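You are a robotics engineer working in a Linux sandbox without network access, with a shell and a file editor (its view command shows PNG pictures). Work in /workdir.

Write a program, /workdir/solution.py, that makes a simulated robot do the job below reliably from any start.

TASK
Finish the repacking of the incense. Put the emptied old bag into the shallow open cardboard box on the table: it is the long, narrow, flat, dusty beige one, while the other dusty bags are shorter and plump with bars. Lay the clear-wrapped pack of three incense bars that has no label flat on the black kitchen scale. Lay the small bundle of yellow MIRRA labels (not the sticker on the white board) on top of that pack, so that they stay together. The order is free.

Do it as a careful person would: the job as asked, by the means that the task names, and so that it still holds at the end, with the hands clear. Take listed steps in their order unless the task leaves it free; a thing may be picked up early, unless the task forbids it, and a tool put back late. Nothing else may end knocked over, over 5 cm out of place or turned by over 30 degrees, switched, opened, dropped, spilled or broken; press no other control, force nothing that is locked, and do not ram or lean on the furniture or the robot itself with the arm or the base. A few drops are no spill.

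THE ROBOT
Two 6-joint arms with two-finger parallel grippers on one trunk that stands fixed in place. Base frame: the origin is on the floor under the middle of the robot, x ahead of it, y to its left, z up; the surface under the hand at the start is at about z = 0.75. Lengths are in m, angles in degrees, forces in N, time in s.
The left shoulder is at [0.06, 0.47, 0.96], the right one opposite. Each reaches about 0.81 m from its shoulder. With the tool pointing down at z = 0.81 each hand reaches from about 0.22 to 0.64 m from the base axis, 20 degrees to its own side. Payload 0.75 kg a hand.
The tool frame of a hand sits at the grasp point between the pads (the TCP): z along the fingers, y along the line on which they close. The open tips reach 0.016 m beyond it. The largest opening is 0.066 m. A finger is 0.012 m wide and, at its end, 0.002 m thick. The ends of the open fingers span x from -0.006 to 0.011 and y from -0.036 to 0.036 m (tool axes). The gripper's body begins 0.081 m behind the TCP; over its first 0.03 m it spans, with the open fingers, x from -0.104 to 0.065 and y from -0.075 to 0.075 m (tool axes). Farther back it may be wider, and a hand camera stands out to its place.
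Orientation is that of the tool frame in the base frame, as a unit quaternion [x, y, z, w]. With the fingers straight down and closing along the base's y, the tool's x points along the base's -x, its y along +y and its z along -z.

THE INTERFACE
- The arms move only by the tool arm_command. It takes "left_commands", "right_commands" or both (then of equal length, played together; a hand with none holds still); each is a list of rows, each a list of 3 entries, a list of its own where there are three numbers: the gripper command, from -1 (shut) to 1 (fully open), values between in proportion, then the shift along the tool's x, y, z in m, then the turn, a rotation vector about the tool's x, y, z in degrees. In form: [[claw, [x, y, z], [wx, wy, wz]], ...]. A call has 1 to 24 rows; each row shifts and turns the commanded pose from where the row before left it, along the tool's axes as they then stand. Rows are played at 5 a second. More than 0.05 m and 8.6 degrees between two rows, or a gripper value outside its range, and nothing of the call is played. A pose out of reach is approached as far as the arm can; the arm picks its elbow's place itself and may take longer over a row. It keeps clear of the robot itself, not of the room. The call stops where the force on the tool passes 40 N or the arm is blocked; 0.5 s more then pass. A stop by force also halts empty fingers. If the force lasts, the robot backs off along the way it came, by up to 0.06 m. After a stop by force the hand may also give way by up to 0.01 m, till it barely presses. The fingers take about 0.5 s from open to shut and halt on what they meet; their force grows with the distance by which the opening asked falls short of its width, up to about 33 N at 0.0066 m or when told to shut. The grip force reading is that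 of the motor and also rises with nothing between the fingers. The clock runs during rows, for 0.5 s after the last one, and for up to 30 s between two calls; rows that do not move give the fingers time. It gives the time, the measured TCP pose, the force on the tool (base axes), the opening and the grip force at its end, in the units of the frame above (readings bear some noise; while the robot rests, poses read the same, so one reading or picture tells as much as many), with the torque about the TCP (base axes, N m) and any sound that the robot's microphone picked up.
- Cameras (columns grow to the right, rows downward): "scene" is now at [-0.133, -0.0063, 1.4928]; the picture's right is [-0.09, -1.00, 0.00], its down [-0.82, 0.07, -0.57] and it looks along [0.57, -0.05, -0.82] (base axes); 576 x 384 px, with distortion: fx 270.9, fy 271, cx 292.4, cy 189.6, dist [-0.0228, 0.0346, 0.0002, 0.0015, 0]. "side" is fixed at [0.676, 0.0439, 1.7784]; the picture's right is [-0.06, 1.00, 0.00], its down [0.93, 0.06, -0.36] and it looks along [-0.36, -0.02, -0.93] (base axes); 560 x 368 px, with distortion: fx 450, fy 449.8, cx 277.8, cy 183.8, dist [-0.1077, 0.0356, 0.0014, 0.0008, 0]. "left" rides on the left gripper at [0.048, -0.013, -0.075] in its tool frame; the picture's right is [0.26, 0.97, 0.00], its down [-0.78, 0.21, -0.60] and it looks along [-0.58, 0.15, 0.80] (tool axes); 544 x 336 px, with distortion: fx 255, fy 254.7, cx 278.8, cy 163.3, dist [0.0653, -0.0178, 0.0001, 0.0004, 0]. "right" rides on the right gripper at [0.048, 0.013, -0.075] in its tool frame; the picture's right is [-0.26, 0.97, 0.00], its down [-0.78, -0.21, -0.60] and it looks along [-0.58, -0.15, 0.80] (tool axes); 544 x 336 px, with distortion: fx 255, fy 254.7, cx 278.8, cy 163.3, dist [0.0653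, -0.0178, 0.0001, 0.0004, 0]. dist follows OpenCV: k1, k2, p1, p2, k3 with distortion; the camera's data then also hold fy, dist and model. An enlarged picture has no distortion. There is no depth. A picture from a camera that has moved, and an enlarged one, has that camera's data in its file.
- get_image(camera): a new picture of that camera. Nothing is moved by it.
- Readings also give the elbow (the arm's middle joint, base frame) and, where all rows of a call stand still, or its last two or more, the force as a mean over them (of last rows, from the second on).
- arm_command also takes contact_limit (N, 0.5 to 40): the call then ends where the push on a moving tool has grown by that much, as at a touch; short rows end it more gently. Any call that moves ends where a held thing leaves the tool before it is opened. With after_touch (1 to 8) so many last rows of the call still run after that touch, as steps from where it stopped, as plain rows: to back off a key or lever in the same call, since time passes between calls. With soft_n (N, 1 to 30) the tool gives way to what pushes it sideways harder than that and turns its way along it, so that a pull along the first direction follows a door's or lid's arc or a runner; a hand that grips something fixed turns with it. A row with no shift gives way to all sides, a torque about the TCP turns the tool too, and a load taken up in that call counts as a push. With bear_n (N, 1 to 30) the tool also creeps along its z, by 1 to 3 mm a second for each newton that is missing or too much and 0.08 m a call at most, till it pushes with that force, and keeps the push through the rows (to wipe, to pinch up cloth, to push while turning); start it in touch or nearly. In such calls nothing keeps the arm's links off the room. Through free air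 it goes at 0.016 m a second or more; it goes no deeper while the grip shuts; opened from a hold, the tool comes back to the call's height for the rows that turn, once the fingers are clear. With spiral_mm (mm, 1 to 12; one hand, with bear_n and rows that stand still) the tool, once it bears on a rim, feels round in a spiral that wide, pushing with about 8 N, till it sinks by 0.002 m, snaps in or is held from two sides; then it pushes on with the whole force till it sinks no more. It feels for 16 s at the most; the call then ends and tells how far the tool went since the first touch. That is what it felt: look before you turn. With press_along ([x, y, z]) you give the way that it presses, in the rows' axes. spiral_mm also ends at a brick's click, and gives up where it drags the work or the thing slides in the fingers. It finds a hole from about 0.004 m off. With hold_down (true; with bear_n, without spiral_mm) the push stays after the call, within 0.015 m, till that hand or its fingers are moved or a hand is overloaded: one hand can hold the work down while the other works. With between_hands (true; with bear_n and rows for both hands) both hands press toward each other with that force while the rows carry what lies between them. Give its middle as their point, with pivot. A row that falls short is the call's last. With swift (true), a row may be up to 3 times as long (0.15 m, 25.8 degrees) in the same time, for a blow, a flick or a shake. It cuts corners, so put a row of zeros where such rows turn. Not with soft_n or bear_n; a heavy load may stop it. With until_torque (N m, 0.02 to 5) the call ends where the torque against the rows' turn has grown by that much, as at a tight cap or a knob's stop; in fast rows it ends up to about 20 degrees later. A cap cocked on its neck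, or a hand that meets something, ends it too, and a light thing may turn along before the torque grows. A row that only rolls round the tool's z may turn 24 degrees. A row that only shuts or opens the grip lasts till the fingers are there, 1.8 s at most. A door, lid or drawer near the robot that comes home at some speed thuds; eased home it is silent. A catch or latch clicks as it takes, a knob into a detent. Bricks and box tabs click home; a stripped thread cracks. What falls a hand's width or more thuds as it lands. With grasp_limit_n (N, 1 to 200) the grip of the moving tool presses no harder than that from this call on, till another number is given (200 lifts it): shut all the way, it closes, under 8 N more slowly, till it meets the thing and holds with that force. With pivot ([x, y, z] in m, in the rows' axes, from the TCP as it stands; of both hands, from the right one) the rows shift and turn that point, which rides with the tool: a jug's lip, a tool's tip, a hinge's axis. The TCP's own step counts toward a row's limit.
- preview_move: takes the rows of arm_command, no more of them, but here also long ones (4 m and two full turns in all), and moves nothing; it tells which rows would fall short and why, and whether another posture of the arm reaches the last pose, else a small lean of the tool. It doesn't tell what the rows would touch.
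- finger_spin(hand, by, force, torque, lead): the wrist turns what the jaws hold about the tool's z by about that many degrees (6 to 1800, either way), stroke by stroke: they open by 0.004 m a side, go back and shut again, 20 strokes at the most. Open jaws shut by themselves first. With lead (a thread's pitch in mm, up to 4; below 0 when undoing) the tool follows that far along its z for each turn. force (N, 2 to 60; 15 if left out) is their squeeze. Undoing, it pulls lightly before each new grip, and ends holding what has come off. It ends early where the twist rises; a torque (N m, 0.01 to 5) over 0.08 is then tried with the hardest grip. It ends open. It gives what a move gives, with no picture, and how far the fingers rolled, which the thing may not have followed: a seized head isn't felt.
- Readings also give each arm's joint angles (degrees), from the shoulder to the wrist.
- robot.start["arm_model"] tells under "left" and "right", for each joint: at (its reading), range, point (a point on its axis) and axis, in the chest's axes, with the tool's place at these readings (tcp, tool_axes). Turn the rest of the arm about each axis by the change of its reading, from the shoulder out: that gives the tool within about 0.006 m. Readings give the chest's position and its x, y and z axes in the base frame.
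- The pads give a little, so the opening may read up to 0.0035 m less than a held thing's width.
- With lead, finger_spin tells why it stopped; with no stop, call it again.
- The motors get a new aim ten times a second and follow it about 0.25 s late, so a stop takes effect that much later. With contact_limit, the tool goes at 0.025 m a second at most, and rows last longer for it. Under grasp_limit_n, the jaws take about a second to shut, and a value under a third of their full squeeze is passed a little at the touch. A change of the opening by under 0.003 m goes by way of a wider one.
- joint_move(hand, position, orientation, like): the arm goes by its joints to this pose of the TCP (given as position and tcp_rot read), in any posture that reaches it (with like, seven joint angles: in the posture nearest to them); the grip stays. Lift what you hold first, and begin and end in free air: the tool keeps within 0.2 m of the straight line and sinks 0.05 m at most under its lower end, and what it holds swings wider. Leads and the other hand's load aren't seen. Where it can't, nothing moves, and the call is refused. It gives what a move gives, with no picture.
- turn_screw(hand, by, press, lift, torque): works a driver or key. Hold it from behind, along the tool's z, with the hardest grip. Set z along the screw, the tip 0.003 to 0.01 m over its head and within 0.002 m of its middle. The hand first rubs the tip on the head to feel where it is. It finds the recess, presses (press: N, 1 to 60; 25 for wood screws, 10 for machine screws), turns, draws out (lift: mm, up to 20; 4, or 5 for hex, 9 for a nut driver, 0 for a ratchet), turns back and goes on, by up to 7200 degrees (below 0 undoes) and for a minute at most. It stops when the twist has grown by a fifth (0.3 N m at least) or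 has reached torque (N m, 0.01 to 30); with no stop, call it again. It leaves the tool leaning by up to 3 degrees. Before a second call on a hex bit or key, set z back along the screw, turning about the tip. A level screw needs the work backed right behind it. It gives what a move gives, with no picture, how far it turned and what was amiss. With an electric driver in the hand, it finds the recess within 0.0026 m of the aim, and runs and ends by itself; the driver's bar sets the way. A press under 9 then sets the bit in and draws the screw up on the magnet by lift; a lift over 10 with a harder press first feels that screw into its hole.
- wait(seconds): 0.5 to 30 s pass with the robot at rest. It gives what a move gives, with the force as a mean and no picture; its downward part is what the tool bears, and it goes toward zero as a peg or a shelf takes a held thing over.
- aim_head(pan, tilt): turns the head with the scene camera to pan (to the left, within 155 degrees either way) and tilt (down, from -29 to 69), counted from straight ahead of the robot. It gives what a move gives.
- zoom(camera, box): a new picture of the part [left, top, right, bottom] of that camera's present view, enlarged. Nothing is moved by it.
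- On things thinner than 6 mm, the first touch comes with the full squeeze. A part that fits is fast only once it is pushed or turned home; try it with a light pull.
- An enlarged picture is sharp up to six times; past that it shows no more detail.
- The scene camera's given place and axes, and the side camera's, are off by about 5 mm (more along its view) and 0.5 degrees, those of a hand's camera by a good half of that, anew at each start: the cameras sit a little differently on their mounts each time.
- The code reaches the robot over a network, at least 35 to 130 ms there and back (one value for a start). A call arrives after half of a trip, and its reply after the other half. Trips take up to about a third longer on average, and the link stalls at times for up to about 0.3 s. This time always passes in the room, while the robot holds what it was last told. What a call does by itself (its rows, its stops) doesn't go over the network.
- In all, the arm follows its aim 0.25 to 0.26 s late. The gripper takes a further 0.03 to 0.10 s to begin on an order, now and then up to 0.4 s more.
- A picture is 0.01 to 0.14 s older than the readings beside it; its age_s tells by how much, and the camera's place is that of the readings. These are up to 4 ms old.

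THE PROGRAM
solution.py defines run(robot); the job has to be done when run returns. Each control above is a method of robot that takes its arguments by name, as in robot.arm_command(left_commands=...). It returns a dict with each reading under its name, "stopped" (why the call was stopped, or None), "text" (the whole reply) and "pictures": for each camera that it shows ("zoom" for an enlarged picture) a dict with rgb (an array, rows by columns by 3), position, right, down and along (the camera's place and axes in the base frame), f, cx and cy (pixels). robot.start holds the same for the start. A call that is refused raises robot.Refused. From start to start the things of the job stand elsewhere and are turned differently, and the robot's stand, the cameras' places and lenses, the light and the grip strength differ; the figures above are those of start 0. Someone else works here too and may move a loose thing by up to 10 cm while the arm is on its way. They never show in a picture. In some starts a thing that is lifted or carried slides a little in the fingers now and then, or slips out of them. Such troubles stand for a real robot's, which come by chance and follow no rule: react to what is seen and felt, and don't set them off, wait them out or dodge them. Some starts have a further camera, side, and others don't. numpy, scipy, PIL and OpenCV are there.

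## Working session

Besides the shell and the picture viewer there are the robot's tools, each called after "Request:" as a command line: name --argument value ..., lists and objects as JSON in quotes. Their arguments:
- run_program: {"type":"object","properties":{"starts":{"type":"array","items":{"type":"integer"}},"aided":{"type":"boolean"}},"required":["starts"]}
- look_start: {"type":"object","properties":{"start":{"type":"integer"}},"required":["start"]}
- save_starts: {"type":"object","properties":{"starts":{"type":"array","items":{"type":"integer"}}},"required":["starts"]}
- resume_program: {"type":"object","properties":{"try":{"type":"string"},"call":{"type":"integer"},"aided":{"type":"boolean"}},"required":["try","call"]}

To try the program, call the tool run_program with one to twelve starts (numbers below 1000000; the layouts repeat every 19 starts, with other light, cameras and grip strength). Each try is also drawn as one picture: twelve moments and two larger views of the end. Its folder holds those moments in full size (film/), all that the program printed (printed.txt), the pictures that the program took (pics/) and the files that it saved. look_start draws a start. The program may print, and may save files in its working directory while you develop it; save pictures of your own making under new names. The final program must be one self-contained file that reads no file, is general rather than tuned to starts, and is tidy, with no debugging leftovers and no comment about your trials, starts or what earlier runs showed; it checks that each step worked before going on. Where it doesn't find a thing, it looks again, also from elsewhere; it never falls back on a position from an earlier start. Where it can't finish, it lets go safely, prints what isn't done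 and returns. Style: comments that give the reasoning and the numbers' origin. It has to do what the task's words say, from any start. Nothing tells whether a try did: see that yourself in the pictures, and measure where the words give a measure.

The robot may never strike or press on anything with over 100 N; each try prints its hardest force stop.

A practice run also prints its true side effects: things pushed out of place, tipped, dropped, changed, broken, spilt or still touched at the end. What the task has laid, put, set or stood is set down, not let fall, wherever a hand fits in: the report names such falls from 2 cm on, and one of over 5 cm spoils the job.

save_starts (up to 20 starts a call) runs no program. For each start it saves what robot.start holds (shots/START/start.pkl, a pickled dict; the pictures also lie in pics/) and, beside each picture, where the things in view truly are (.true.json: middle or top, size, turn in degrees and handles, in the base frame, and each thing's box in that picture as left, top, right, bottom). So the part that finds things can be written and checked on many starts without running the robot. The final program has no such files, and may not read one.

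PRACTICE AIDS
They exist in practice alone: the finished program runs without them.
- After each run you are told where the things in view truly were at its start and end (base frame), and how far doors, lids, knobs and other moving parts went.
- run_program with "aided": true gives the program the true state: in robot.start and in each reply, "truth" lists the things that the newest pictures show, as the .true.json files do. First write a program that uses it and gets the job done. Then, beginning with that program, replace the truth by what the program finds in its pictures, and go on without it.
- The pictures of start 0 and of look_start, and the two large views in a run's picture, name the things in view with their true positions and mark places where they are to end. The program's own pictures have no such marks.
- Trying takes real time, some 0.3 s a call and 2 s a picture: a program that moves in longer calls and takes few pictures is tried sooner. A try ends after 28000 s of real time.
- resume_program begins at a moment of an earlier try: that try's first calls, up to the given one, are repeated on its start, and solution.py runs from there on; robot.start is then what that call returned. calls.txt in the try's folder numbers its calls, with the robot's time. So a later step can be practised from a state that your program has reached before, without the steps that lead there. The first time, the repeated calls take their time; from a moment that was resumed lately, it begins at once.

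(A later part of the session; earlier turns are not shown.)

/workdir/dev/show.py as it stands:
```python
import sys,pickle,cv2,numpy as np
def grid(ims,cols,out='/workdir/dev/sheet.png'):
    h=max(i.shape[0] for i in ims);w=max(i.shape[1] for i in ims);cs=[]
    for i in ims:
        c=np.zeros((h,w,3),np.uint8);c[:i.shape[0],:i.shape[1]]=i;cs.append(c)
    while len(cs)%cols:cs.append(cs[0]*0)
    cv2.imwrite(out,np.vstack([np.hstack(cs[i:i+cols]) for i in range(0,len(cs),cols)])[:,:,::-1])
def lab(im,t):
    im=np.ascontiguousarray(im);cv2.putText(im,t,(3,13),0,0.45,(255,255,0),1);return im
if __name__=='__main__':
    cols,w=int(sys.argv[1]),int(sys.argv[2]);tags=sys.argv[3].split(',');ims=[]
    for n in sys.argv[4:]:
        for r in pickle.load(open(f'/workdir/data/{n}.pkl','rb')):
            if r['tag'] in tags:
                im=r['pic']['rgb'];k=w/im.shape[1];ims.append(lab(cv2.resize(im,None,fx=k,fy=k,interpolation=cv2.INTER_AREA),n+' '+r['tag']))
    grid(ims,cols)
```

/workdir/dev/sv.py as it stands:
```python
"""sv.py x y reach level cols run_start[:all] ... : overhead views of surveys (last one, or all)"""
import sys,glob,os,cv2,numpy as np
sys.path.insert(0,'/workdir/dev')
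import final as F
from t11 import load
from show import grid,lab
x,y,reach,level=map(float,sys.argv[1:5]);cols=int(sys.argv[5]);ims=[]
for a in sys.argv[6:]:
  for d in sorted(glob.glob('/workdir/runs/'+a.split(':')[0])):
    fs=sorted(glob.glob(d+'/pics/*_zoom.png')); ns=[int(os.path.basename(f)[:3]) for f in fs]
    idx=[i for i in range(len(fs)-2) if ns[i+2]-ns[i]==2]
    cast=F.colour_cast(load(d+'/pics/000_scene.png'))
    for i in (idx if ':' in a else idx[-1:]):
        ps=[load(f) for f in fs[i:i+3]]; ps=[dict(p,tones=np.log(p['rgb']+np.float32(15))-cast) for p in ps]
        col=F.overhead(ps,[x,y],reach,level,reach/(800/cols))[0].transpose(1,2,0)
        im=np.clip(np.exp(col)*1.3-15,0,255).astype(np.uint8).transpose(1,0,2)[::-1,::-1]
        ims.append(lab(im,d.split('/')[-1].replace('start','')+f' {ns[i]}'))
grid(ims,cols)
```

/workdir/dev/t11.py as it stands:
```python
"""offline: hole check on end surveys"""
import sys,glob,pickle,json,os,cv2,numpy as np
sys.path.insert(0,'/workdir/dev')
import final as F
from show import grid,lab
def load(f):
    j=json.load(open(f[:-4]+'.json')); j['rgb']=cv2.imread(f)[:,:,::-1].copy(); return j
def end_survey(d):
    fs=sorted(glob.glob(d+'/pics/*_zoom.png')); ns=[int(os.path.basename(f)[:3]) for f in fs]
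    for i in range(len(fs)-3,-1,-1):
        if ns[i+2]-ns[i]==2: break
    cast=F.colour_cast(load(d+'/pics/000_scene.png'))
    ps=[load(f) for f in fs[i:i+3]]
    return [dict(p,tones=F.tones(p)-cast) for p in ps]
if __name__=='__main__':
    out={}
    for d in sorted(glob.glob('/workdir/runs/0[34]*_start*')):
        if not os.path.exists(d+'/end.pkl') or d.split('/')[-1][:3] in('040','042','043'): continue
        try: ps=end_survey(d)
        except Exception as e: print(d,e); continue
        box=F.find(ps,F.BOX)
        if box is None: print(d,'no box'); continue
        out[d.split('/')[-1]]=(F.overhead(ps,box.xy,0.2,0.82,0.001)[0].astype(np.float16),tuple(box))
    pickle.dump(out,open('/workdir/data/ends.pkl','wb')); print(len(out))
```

```bash
cd /workdir; cat dev/e5.py dev/e6.py dev/e7.py | cut -c1-240; cat dev/wrap.py; cat dev/mk.sh; cat dev/var.py
```

```text
def rad(h,p):
    d=np.array(p)-SH[h];return np.degrees(np.arctan2(d[1],d[0]))
def pinch(A,p,g=-1,**kw):
    rows=A.rows(p+[0,0,0.012],A.cR,step=0.05)+A.rows(p-[0,0,0.013],A.cR,n=2)+A.rows(A.cp,A.cR,n=1)+A.rows(p+[0,0,0.004],A.cR,n=1)
    A.send(rows,'land');print('   nominal z',p[2].round(4),'got',A.p[2])
    A.jaw(g,1,**kw)
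def run(robot):
    L=Arm(robot,'left');Rr=Arm(robot,'right')
    sc=robot.start['pictures']['scene'];sd=robot.start['pictures']['side'];tr=robot.start
    lab=T(tr,'bundle of mirra labels')['centre']
    V={(0.626,-0.117):'Ax',(0.561,-0.073):'Aup',(0.545,-0.071):'P1',(0.622,-0.085):'P2',(0.544,-0.059):'P3',(0.457,-0.076):'S8',
       (0.59,-0.117):'S4',(0.626,-0.227):'S14',(0.619,-0.182):'Afwd'}[tuple(lab[:2])]
    print(V)
    c=np.array(T(tr,'empty dusty bag')['centre']);c[2]=0.75
    hook=c+[0.10,-0.01,0]
    def look(tag,h='left'):
        print(tag)
        r=zoom_at(robot,'scene',sc,hook-[0.05,0,0],3);rep(r,['empty dusty bag','dusty pino bag'])
        r=zoom_at(robot,'side',sd,hook,2.5);rep(r,['dusty pino bag','open order box']);robot.get_image(camera=h)
    gr=c+[-0.128,-0.012,0];hr=40
    ar=need_tilt('right',gr,hr,0.59);RR=rot(hr,ar);pr=tcp_for(gr,RR);print('right',ar)
    L.grip=-1;Rr.grip=0.75
    both(robot,L,Rr,[0.50,0.27,0.97],rot(-30,20),pr+[0,0,0.06],RR,9)
    pinch(Rr,pr);look('pinched','right')
    if V[0]=='A':
        Rr.go(Rr.cp+[0,0,0.035],n=1)
        Rr.go(Rr.cp+[-0.14,-0.01,0],n=4)
        r=zoom_at(robot,'side',sd,hook-[0.05,0,0],2.5);rep(r);t=T(r,'dusty pino bag')
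        cs=np.array(t['corners']);o=np.argsort(cs[:,0]);ne=cs[o[:2]].mean(0);fe=cs[o[2:]].mean(0);d=(fe-ne)/np.linalg.norm(fe-ne)
        gl=ne+0.085*d;gl[2]=0.75;hl=np.degrees(np.arctan2(d[1],d[0]))-15
        al=need_tilt('left',gl,hl,0.594);Rl=rot(hl,al);pl=tcp_for(gl,Rl);print('left',gl,hl,al)
        L.grip=1;L.go(pl+[0,0,0.08],Rl,step=0.05,turn=8);pinch(L,pl);look('held')
        D={'Ax':[[-0.02,0,0]]*4,'Aup':[[0.03,0.03,0.07],[-0.01,0.02,0.03],[-0.01,0.02,0.03],[-0.01,0.02,0.03]],'Afwd':[[0.04,0.01,0.0],[0.04,0.01,0.0],[-0.06,0.03,0.0],[-0.06,0.03,0]]}[V]
    else:
        D=[[-0.025,0,0]]*5
        if V[0]=='S':
            gl=c+[0.072,0.005,0];hl=-20;L.grip=0.6
        else:
            gl=c+{'P1':[0.135,-0.028,0.013],'P2':[0.088,-0.028,0],'P3':[0.112,-0.036,0.0]}[V];hl=rad('left',gl);L.grip=0.2 if V=='P3' else -1
        al=need_tilt('left',gl,hl,0.592);Rl=rot(hl,al);pl=tcp_for(gl,Rl);print('left',gl,hl,al)
        L.go(pl+[0,0,0.09],Rl,step=0.05,turn=8)
        if V=='P1':land(L,pl,0.022)
        elif V=='P2':land(L,pl,0.012)
        elif V=='P3':pinch(L,pl)
        else:pinch(L,pl,int(V[1:])/33-1)
        look('held')
        Rr.go(Rr.cp+[0,0,0.03],n=1)
    for d in D:
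        Rr.go(Rr.cp+d,step=0.015,tag='pull');L.take(Rr.r);print('    L',L.p,L.F,L.gap);look('pull')
def run(robot):
    L=Arm(robot,'left');Rr=Arm(robot,'right')
    sc=robot.start['pictures']['scene'];sd=robot.start['pictures']['side'];tr=robot.start
    key=round(robot.start['left_position'][1],4)
    VS={0.068:(0.014,'y'),0.061:(0.014,'up'),0.0572:(0.03,'twist'),0.1078:(0.05,'y'),0.0641:(0.05,'twist'),0.0776:(0.05,'up'),0.1126:(0.08,'twist'),0.0894:(0.014,'jerk')}
    s,V=VS[min(VS,key=lambda k:abs(k-key))];print(s,V)
    c=np.array(T(tr,'empty dusty bag')['centre']);c[2]=0.75
    def pino(P):
        for cam,pic,k in(('side',sd,4),('scene',sc,6),('side',sd,2.5),('scene',sc,3)):
            r=zoom_at(robot,cam,pic,P,k);t=T(r,'dusty pino bag')
            if t:break
        rep(r,['empty dusty bag','dusty pino bag']);b=T(r,'empty dusty bag')
        cs=np.array(t['corners']);o=np.argsort(np.linalg.norm(cs-b['centre'],axis=1));ne=cs[o[:2]].mean(0);fe=cs[o[2:]].mean(0);ne[2]=fe[2]=0.75
        return ne,(fe-ne)/np.linalg.norm(fe-ne),b
    def look(tag,P):
        print(tag)
        r=zoom_at(robot,'scene',sc,P,4);rep(r,['empty dusty bag','dusty pino bag']);robot.get_image(camera='left');robot.get_image(camera='right')
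    g=c+[-0.05,-0.004,0];R=rot(0,0);p=tcp_for(g,R);L.grip=0.5;Rr.grip=1
    both(robot,L,Rr,p+[0,-0.003,0.10],R,[0.45,-0.25,0.97],rot(30,25),7)
    pinch(L,p)
    L.send(L.rows(L.cp+[0,-0.015,0.03],R,n=1)+L.rows(L.cp+[-0.135,-0.02,0],R,n=4)+L.rows(L.cp+[0,0,-0.025],R,n=1),'drag')
    L.jaw(0.4);L.send(L.rows(L.cp+[0,0,0.15],R,n=3)+L.rows(np.array([0.38,0.25,0.96]),R,step=0.05))
    ne,d,b=pino([0.57,0.02,0.75])
    gr=ne+0.11*d;hr=ang(d)+18;ar=need_tilt('right',gr,hr,0.594);RR=rot(hr,ar);pr=tcp_for(gr,RR);print('right',gr,hr,ar)
    Rr.go(pr+[0,0,0.07],RR,step=0.05,turn=8);pinch(Rr,pr,0.0)
    Rr.jaw(-0.3)
    rows=Rr.rows(Rr.cp+[0,0,0.025],RR,n=1);p0=Rr.cp.copy();tot=-88-ang(d)
    for i in range(1,13):
        Q=Rz(tot*i/12);rows+=Rr.rows(ne+np.array([0.02,-0.04,0])*i/12+Q@(p0-ne),Q@RR,n=1)
    rows+=Rr.rows(Rr.cp+[0,0,-0.025],Rr.cR,n=1);Rr.send(rows,'swing')
    Rr.jaw(1);Rr.go(Rr.cp+[0,0,0.09],n=2)
    ne,d,b=pino([0.49,-0.1,0.75])
    gr=ne+0.155*d;hr=ang(-d);RR=rot(hr,25);pr=tcp_for(gr,RR);print('right',gr,hr)
    cs=np.array(b['corners']);o=np.argsort(-cs[:,0]);fe=cs[o[:2]].mean(0);fe[2]=0.75;e=cs[o[0]]-cs[o[1]];e=np.array([e[1],-e[0],0]);e*=np.sign(e[0])/np.linalg.norm(e)
    gl=fe-s*e;hl=ang(e);al=need_tilt('left',gl,hl,0.594);Rl=rot(hl,al);pl=tcp_for(gl,Rl);print('left',gl,hl,al)
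    L.grip=0.7 if s!=0.05 else 0.1
    both(robot,L,Rr,pl+[0,0,0.10],Rl,pr+[0,0,0.07],RR,20)
    pinch(Rr,pr);pinch(L,pl);look('held',ne)
    L.go(L.cp+[0,0.0,0.03],n=1)
    D={'y':[0,1,0],'up':[0,0.4,0.9],'twist':[0,0.8,0.6],'jerk':[0,0.8,0.6]}[V];D=np.array(D)
    def pull(x,**k):
        L.go(L.cp+D*x,tag='pull',**k);Rr.take(L.r);print('    R',Rr.p,Rr.F,Rr.gap)
    pull(0.03,step=0.015);look('pull',ne)
    pull(0.025,step=0.015);look('pull',ne)
    if V=='twist':
        R0=L.cR.copy()
        for a in(45,-45):
            L.go(L.cp,Rz(a)@R0,turn=8.4,tag='tw');look('tw',ne)
    if V=='jerk':
        pull(-0.05,n=1);pull(0.09,n=1,swift=True);look('pull',ne)
    else:
        pull(0.025,step=0.015);look('pull',ne)
        pull(0.025,step=0.015);look('pull',ne)
def ht(R):
    y=R[:,1];h=np.degrees(np.arctan2(-y[0],y[1]));d=np.array([np.cos(np.radians(h)),np.sin(np.radians(h)),0])
    return h,np.degrees(np.arctan2(R[:,2]@d,-R[2,2]))
def glide(A,p,h,a):
    h0,a0=ht(A.cR);p0=A.cp.copy();p=np.array(p,float)
    n=int(max(1,np.ceil(np.linalg.norm(p-p0)/0.045),np.ceil(np.hypot(h-h0,a-a0)/7.5)));rows=[]
    for i in range(1,n+1):rows+=A.rows(p0+(p-p0)*i/n,rot(h0+(h-h0)*i/n,a0+(a-a0)*i/n),turn=8.5,step=0.049)
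    r=A.send(rows,'glide')
    if r['stopped']:print(r['text']);raise SystemExit
def run(robot):
    L=Arm(robot,'left');Rr=Arm(robot,'right')
    sc=robot.get_image(camera='scene')['pictures']['scene']
    def look(tag,P):
        print(tag)
        r=zoom_at(robot,'scene',sc,P,5);rep(r,['empty dusty bag','dusty pino bag']);robot.get_image(camera='left');robot.get_image(camera='right')
    ne=np.array([0.457,-0.043,0.75]);d=np.array([0.087,-0.163,0]);d/=np.linalg.norm(d)
    gr=ne+0.16*d;hr=ang(-d);RR=rot(hr,40);pr=tcp_for(gr,RR)
    glide(Rr,pr+[0,0,0.12],25,0);glide(Rr,pr+[0,0,0.07],hr,40)
    pinch(Rr,pr)
    r=zoom_at(robot,'scene',sc,ne,5);rep(r);b=T(r,'empty dusty bag')
    cs=np.array(b['corners']);o=np.argsort(-cs[:,0]);fe=cs[o[:2]].mean(0);fe[2]=0.75;e=cs[o[0]]-cs[o[1]];e=np.array([e[1],-e[0],0]);e*=np.sign(e[0])/np.linalg.norm(e)
    gl=fe-0.016*e+0.006*np.array([-e[1],e[0],0]);hl=ang(e);al=max(35,need_tilt('left',gl,hl,0.59));Rl=rot(hl,al);pl=tcp_for(gl,Rl);print('left',gl,hl,al)
    L.grip=0.35
    glide(L,pl+[-0.02,0.03,0.08],hl,al);look('hover',ne)
    pinch(L,pl);look('held',ne)
    L.go(L.cp+[0,0.0,0.03],n=1)
    for k in range(6):
        L.go(L.cp+np.array([0,0.7,0.7])*0.025,step=0.015,tag='pull');Rr.take(L.r);print('    R',Rr.p,Rr.F,Rr.gap);look('pull',ne)

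# ---- dev logging
import os, re, pickle
np.set_printoptions(precision=4, suppress=True, linewidth=200)
_log = open('log.txt', 'w')
def log(*a):
    _log.write(' '.join(str(x) for x in a) + '\n'); _log.flush()
_read = Hand.read
def _r(h, r):
    _read(h, r)
    if hasattr(h, 'aim') and np.linalg.norm(h.aim - [0.3, 0.45 * h.sign, 1.08]) > 1e-3 or r.get('stopped'):
        log(f"{h.side[0]} t={r['time']} p={h.place} err={((h.place-getattr(h,'aim',h.place))*1000).round(1)} h={getattr(h,'heading',0):.0f} a={getattr(h,'tilt',0):.0f} F={r[h.side+'_contact_force']} gap={h.gap} G={r[h.side+'_grasp_force']} {(r.get('stopped') or '')[:110]}")
Hand.read = _r
_find = find
def find(pictures, thing, *a, **k):
    sp = _find(pictures, thing, *a, **k)
    log(f"   see {thing.name} n={len(pictures)}", sp and f"{sp.xy} {sp.angle:.0f} {sp.base:.3f}", ' '.join(_fits)); _fits.clear()
    return sp
_sight = Job.sight
def _s(self, hand, thing, near):
    sp = None
    try: sp = _sight(self, hand, thing, near); return sp
    finally: log(f"   sight {thing.name}", sp and f"{sp.xy} {sp.angle:.0f} {sp.base:.3f}", ' '.join(_fits)); _fits.clear()
Job.sight = _s
_fit = fit; _fits = []
def fit(*a):
    s, sp = _fit(*a); _fits.append(f"{s:.2f}"); return s, sp
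_sb = stretch_in_box
def stretch_in_box(p, b):
    v = _sb(p, b); log('   stretch', round(v[0], 3), v[1]); return v
_fd = feel_down
def feel_down(h, e):
    _fd(h, e); log('   borne at', round((h.place[2] - e) * 1000, 1))
_survey = Job.survey
def _sv(self):
    _survey(self)
    rb = self.eyes.robot
    if 'truth' in rb.start:
        T = {t['name']: t for t in rb.get_image(camera='scene')['truth']}
        k, l, pan = T.get('unlabelled incense pack'), T.get('bundle of mirra labels'), T.get('kitchen scale pan')
        if k and l and pan:
            dk = 1000 * (np.array(k['centre']) - pan['top']); dl = 1000 * (np.array(l['centre']) - k['centre']); a = wrap(k['yaw'] + 90, 180)
            log('TRUE pack %d,%d,%d a%d' % (*dk, a), 'lab %d,%d,%d' % (dl[:2] @ unit(a), dl[:2] @ unit(a + 90), dl[2]))
Job.survey = _sv
_put = put
def put(h, g):
    log('   put', g.xy, round(g.angle), 'tcp', tcp_at(g.xy, g.base, g.angle, h.tilt), 'tilt', round(h.tilt)); _put(h, g)
_print = print
def print(*a):
    log('PRINT', *a); _print(*a)
def zoom_at(robot, cam, pic, P, f):
    size = np.array(pic["rgb"].shape[1::-1]); half = size * pic["f"] / f / 2
    m = np.clip(project(pic, P), half, size - half)
    return robot.zoom(camera=cam, box=[int(e) for e in (*(m - half), *(m + half))])
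_run = run
def run(robot):
    if 'scene' not in robot.start.get('pictures', {}) or 'left' not in robot.start['pictures']:
        robot.start['pictures'] = {c: robot.get_image(camera=c)['pictures'][c] for c in ('scene', 'left', 'right')}
    log('cwd', os.getcwd())
    setup(robot)
    _run(robot)
    if 'truth' in robot.start:
        robot.wait(seconds=3)
        T = {t['name']: t for t in robot.start['truth']}
        r = robot.get_image(camera='scene'); T.update({t['name']: t for t in r['truth']})
        cam = 'side' if 'side' in robot.start['pictures'] else 'scene'
        pic = robot.start['pictures']['side'] if cam == 'side' else r['pictures']['scene']
        b = T['open order box']['centre']
        z = zoom_at(robot, cam, pic, [b[0] + 0.06, b[1] - 0.03, 0.8], 900); T.update({t['name']: t for t in z['truth']})
        pickle.dump(dict(T=T, T0=robot.start['truth'], A=z['truth'] + r['truth'], rgb=z['pictures']['zoom']['rgb'], V=VAR.get('name')), open('end.pkl', 'wb'))
VAR = {}
def setup(robot): pass
#!/bin/bash
cd /workdir/dev; cat final.py wrap.py "$@" > /workdir/solution.py
python -c "import ast;ast.parse(open('/workdir/solution.py').read())"

Job.pack_is_on_scale = Job.labels_are_on_pack = lambda self: True
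ATTEMPTS = 1
```

```bash
cd /workdir; for d in runs/010_* runs/011_*; do echo "== $d"; grep -v "^  *\(empty\|dusty\|open\)" $d/printed.txt | tail -12 | cut -c1-170; done | head -130; grep -l "pull0" runs/*/log.txt | while read f; do echo $f; grep -E "^(pull|wiggled|held|start|up)" $f | cut -c1-200; done
```

```text
== runs/010_start43
  File "solution.py", line 123, in run
    both(robot,L,Rr,pl+[0,0,0.10],Rl,pr+[0,0,0.07],RR,20)
    ~~~~^^^^^^^^^^^^^^^^^^^^^^^^^^^^^^^^^^^^^^^^^^^^^^^^^
  File "solution.py", line 57, in both
    r=robot.arm_command(left_commands=L.rows(np.array(pl),Rl,n=n),right_commands=Rr.rows(np.array(pr),RR,n=n));L.take(r);Rr.take(r)
           ~~~~~~~~~~~~^^
Refused: row 1 steps farther than a row can; nothing moved
== runs/010_start47
Traceback (most recent call last):
  File "solution.py", line 109, in run
    ne,d,b=pino([0.57,0.02,0.75])
           ~~~~^^^^^^^^^^^^^^^^^^
  File "solution.py", line 99, in pino
    cs=np.array(t['corners']);o=np.argsort(np.linalg.norm(cs-b['centre'],axis=1));ne=cs[o[:2]].mean(0);fe=cs[o[2:]].mean(0);ne[2]=fe[2]=0.75
                ~^^^^^^^^^^^
TypeError: 'NoneType' object is not subscriptable
== runs/010_start51
== runs/010_start55
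Traceback (most recent call last):
  File "solution.py", line 109, in run
    ne,d,b=pino([0.57,0.02,0.75])
           ~~~~^^^^^^^^^^^^^^^^^^
  File "solution.py", line 99, in pino
    cs=np.array(t['corners']);o=np.argsort(np.linalg.norm(cs-b['centre'],axis=1));ne=cs[o[:2]].mean(0);fe=cs[o[2:]].mean(0);ne[2]=fe[2]=0.75
                ~^^^^^^^^^^^
TypeError: 'NoneType' object is not subscriptable
== runs/010_start56
Traceback (most recent call last):
  File "solution.py", line 109, in run
    ne,d,b=pino([0.57,0.02,0.75])
           ~~~~^^^^^^^^^^^^^^^^^^
  File "solution.py", line 99, in pino
    cs=np.array(t['corners']);o=np.argsort(np.linalg.norm(cs-b['centre'],axis=1));ne=cs[o[:2]].mean(0);fe=cs[o[2:]].mean(0);ne[2]=fe[2]=0.75
                ~^^^^^^^^^^^
TypeError: 'NoneType' object is not subscriptable
== runs/010_start62
Traceback (most recent call last):
  File "solution.py", line 109, in run
    ne,d,b=pino([0.57,0.02,0.75])
           ~~~~^^^^^^^^^^^^^^^^^^
  File "solution.py", line 99, in pino
    cs=np.array(t['corners']);o=np.argsort(np.linalg.norm(cs-b['centre'],axis=1));ne=cs[o[:2]].mean(0);fe=cs[o[2:]].mean(0);ne[2]=fe[2]=0.75
                ~^^^^^^^^^^^
TypeError: 'NoneType' object is not subscriptable
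== runs/010_start70
  File "solution.py", line 123, in run
    both(robot,L,Rr,pl+[0,0,0.10],Rl,pr+[0,0,0.07],RR,20)
    ~~~~^^^^^^^^^^^^^^^^^^^^^^^^^^^^^^^^^^^^^^^^^^^^^^^^^
  File "solution.py", line 57, in both
    r=robot.arm_command(left_commands=L.rows(np.array(pl),Rl,n=n),right_commands=Rr.rows(np.array(pr),RR,n=n));L.take(r);Rr.take(r)
           ~~~~~~~~~~~~^^
Refused: row 1 steps farther than a row can; nothing moved
== runs/010_start75
  File "solution.py", line 123, in run
    both(robot,L,Rr,pl+[0,0,0.10],Rl,pr+[0,0,0.07],RR,20)
    ~~~~^^^^^^^^^^^^^^^^^^^^^^^^^^^^^^^^^^^^^^^^^^^^^^^^^
  File "solution.py", line 57, in both
    r=robot.arm_command(left_commands=L.rows(np.array(pl),Rl,n=n),right_commands=Rr.rows(np.array(pr),RR,n=n));L.take(r);Rr.take(r)
           ~~~~~~~~~~~~^^
Refused: row 1 steps farther than a row can; nothing moved
== runs/011_start51
runs/024_start24/log.txt
start R [0.2386, 0.0423, 0.7892] [5.1, 16.6, -5.5] 0.0017 L [0.5372, 0.033, 0.7703] [12.0, -13.8, 1.4] 0.0289
up R [0.2615, -0.0254, 0.8657] [-3.2, -17.3, -0.3] 0.0017 L [0.5342, 0.0302, 0.7701] [23.3, -25.5, 1.6] 0.0294
pull0 R [0.2617, -0.0257, 0.8657] [-2.4, -9.5, -4.3] 0.0017 L [0.5342, 0.0303, 0.7701] [18.4, -23.4, 1.3] 0.0296
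pull1 R [0.2618, -0.0261, 0.8656] [-2.5, -7.1, -3.8] 0.0017 L [0.5341, 0.0304, 0.7701] [15.7, -16.0, 1.2] 0.0297
pull2 R [0.2621, -0.0264, 0.8656] [-2.2, -8.1, -4.2] 0.0017 L [0.5341, 0.0305, 0.7701] [13.9, -15.1, 1.8] 0.0294
pull3 R [0.262, -0.028, 0.8646] [0.2, -3.7, -2.4] 0.0017 L [0.5341, 0.0306, 0.7701] [9.8, -10.3, 2.4] 0.0296
wiggled R [0.2627, -0.0277, 0.8651] [2.0, 3.1, -0.5] 0.0017 L [0.5341, 0.0307, 0.7701] [9.0, -11.1, 2.6] 0.0296
pull4 R [0.263, -0.0288, 0.8645] [-0.3, -3.2, -1.4] 0.0017 L [0.5339, 0.0308, 0.7701] [3.8, 2.6, -0.2] 0.0299
wiggled R [0.2635, -0.0286, 0.8648] [1.7, 6.3, 0.2] 0.0017 L [0.5337, 0.0306, 0.7701] [-4.6, -15.1, -0.6] 0.0298
pull5 R [0.2636, -0.0292, 0.8642] [0.6, 1.6, -1.2] 0.0017 L [0.5335, 0.0305, 0.7701] [1.0, -1.9, 0.5] 0.0292
wiggled R [0.2648, -0.0274, 0.865] [6.1, 19.0, 3.5] 0.0017 L [0.5337, 0.031, 0.7701] [0.4, 0.7, 2.5] 0.0291
pull6 R [0.2647, -0.0287, 0.8643] [-4.2, -12.0, -3.8] 0.0017 L [0.5338, 0.0313, 0.7701] [-0.7, 1.1, 1.2] 0.0292
wiggled R [0.2651, -0.0277, 0.865] [-0.7, 0.0, -1.3] 0.0017 L [0.534, 0.0315, 0.77] [20.7, -22.1, 1.6] 0.0292
held R [0.2654, -0.0277, 0.8651] [0.7, -1.3, -1.8] 0.0017 L [0.534, 0.0318, 0.7701] [14.5, -16.4, 2.4] 0.0295
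```

```bash
cd /workdir; grep -E "^(pull|   R|    R|    L)" runs/011_start51/printed.txt | cut -c1-200 | head -30; for d in runs/008_*; do echo "== $d $(head -1 $d/printed.txt)"; grep -E "^(pull|    L)" $d/printed.txt | grep -v "^pull$" | tail -4 | cut -c1-200; done; ls runs/023_start24/pics runs/024_start24/pics runs/011_start51/pics | tr '\n' ' '; cat runs/024_start24/log.txt | cut -c1-260 | head -40
```

```text
== runs/008_start24 
== runs/008_start25 Traceback (most recent call last):
== runs/008_start26 
== runs/008_start28 
== runs/008_start29 
== runs/008_start30 
== runs/008_start32 
== runs/008_start36 
== runs/008_start37 
runs/024_start24/pics: 018_left.json 018_left.png 019_scene.json 019_scene.png 021_zoom.json 021_zoom.png 037_zoom.json 037_zoom.png 042_zoom.json 042_zoom.png 048_zoom.json 048_zoom.png 054_zoom.json 054_zoom.png 058_zoom.json 058_zoom.png start R [0.2386, 0.0423, 0.7892] [5.1, 16.6, -5.5] 0.0017 L [0.5372, 0.033, 0.7703] [12.0, -13.8, 1.4] 0.0289
     empty dusty bag [0.362, 0.053, 0.769] [[0.508, 0.048, 0.751], [0.505, 0.089, 0.75], [0.226, 0.03, 0.766], [0.227, 0.011, 0.783]]
     dusty pino bag [0.559, 0.038, 0.759] [[0.657, 0.014, 0.757], [0.649, 0.063, 0.752], [0.462, 0.054, 0.759], [0.459, 0.037, 0.76]]
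r t=17.3 p=[ 0.2612 -0.0256  0.8657] err=[  2.7   2.1 -13.2] h=40 a=5 F=[-3.1, -16.2, -0.3] gap=0.0017 stopped in row 4 (right hand): the force on the tool passed its limit at 40 N (the readings are from after the
STOP stopped in row 4 (right hand): the force on the tool passed its limit at 40 N (the reading
up R [0.2615, -0.0254, 0.8657] [-3.2, -17.3, -0.3] 0.0017 L [0.5342, 0.0302, 0.7701] [23.3, -25.5, 1.6] 0.0294
r t=20.0 p=[ 0.2614 -0.0258  0.8655] err=[11.5  5.8 -8.1] h=40 a=6 F=[-2.4, -10.1, -4.1] gap=0.0017 stopped in row 4 (right hand): the force on the tool passed its limit at 40 N (the readings are from after the
STOP stopped in row 4 (right hand): the force on the tool passed its limit at 40 N (the reading
pull0 R [0.2617, -0.0257, 0.8657] [-2.4, -9.5, -4.3] 0.0017 L [0.5342, 0.0303, 0.7701] [18.4, -23.4, 1.3] 0.0296
r t=22.6 p=[ 0.2616 -0.0262  0.8655] err=[11.4  5.6 -8. ] h=40 a=6 F=[-3.4, -7.7, -4.3] gap=0.0017 stopped in row 4 (right hand): the force on the tool passed its limit at 40 N (the readings are from after the
STOP stopped in row 4 (right hand): the force on the tool passed its limit at 40 N (the reading
pull1 R [0.2618, -0.0261, 0.8656] [-2.5, -7.1, -3.8] 0.0017 L [0.5341, 0.0304, 0.7701] [15.7, -16.0, 1.2] 0.0297
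r t=25.1 p=[ 0.2619 -0.0265  0.8655] err=[11.6  5.7 -8. ] h=40 a=6 F=[-0.9, -7.7, -2.7] gap=0.0017 stopped in row 4 (right hand): the force on the tool passed its limit at 40 N (the readings are from after the
STOP stopped in row 4 (right hand): the force on the tool passed its limit at 40 N (the reading
pull2 R [0.2621, -0.0264, 0.8656] [-2.2, -8.1, -4.2] 0.0017 L [0.5341, 0.0305, 0.7701] [13.9, -15.1, 1.8] 0.0294
r t=27.6 p=[ 0.2616 -0.0281  0.8645] err=[10.9  4.4 -9. ] h=40 a=6 F=[-0.1, -1.8, -1.5] gap=0.0017 stopped in row 4 (right hand): the force on the tool passed its limit at 40 N (the readings are from after the
STOP stopped in row 4 (right hand): the force on the tool passed its limit at 40 N (the reading
pull3 R [0.262, -0.028, 0.8646] [0.2, -3.7, -2.4] 0.0017 L [0.5341, 0.0306, 0.7701] [9.8, -10.3, 2.4] 0.0296
r t=29.7 p=[ 0.2624 -0.0277  0.8651] err=[0.8 0.4 0.6] h=40 a=6 F=[1.5, 2.6, -1.2] gap=0.0017 stopped in row 2 (right hand): the force on the tool passed its limit at 40 N (the readings are from after the
STOP stopped in row 2 (right hand): the force on the tool passed its limit at 40 N (the reading
wiggled R [0.2627, -0.0277, 0.8651] [2.0, 3.1, -0.5] 0.0017 L [0.5341, 0.0307, 0.7701] [9.0, -11.1, 2.6] 0.0296
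     empty dusty bag [0.37, 0.012, 0.808] [[0.5, 0.046, 0.752], [0.495, 0.076, 0.774], [0.249, -0.04, 0.842], [0.25, -0.057, 0.86]]
     dusty pino bag [0.554, 0.033, 0.758] [[0.652, 0.033, 0.769], [0.456, 0.046, 0.761], [0.457, 0.034, 0.76], [0.653, 0.016, 0.765]]
r t=32.2 p=[ 0.2626 -0.0289  0.8644] err=[11.4  4.8 -8.7] h=40 a=6 F=[0.6, -2.1, -2.1] gap=0.0017 stopped in row 4 (right hand): the force on the tool passed its limit at 40 N (the readings are from after the
STOP stopped in row 4 (right hand): the force on the tool passed its limit at 40 N (the reading
pull4 R [0.263, -0.0288, 0.8645] [-0.3, -3.2, -1.4] 0.0017 L [0.5339, 0.0308, 0.7701] [3.8, 2.6, -0.2] 0.0299
r t=34.3 p=[ 0.2634 -0.0286  0.8648] err=[0.8 0.3 0.4] h=40 a=6 F=[2.5, 4.3, 1.6] gap=0.0017 stopped in row 2 (right hand): the force on the tool passed its limit at 40 N (the readings are from after the
STOP stopped in row 2 (right hand): the force on the tool passed its limit at 40 N (the reading
wiggled R [0.2635, -0.0286, 0.8648] [1.7, 6.3, 0.2] 0.0017 L [0.5337, 0.0306, 0.7701] [-4.6, -15.1, -0.6] 0.0298
     empty dusty bag [0.37, 0.011, 0.807] [[0.499, 0.045, 0.751], [0.495, 0.075, 0.773], [0.25, -0.04, 0.842], [0.251, -0.058, 0.86]]
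     dusty pino bag [0.554, 0.033, 0.758] [[0.648, 0.04, 0.767], [0.455, 0.045, 0.761], [0.457, 0.033, 0.76], [0.652, 0.021, 0.765]]
r t=36.8 p=[ 0.2633 -0.0292  0.8642] err=[11.1  5.4 -8.6] h=40 a=6 F=[0.2, 2.5, -0.6] gap=0.0017 stopped in row 4 (right hand): the force on the tool passed its limit at 40 N (the readings are from after the
STOP stopped in row 4 (right hand): the force on the tool passed its limit at 40 N (the reading
pull5 R [0.2636, -0.0292, 0.8642] [0.6, 1.6, -1.2] 0.0017 L [0.5335, 0.0305, 0.7701] [1.0, -1.9, 0.5] 0.0292
r t=38.9 p=[ 0.2648 -0.0271  0.8654] err=[1.5 2.1 1.2] h=40 a=6 F=[8.8, 19.0, 5.9] gap=0.0017 stopped in row 3 (right hand): the force on the tool passed its limit at 40 N (the readings are from after the
STOP stopped in row 3 (right hand): the force on the tool passed its limit at 40 N (the reading
wiggled R [0.2648, -0.0274, 0.865] [6.1, 19.0, 3.5] 0.0017 L [0.5337, 0.031, 0.7701] [0.4, 0.7, 2.5] 0.0291
     empty dusty bag [0.371, 0.012, 0.807] [[0.499, 0.046, 0.752], [0.492, 0.078, 0.769], [0.251, -0.04, 0.842], [0.252, -0.057, 0.86]]
     dusty pino bag [0.553, 0.034, 0.759] [[0.646, 0.035, 0.77], [0.461, 0.05, 0.758], [0.457, 0.034, 0.761], [0.642, 0.018, 0.768]]
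r t=41.3 p=[ 0.2644 -0.0289  0.8642] err=[10.9  4.2 -9.1] h=40 a=5 F=[-4.7, -11.1, -4.5] gap=0.0017 stopped in row 4 (right hand): the force on the tool passed its limit at 40 N (the readings are from after thels: cannot access 'runs/023_start24/pics': No such file or directory
ls: cannot access 'runs/011_start51/pics': No such file or directory
```

```bash
cd /workdir/dev; python sv.py 0.49 -0.25 0.19 0.78 3 '061_start*' 2>&1 | tail -3; cmp final.py ../solution.py && echo same
```

```text
same
```

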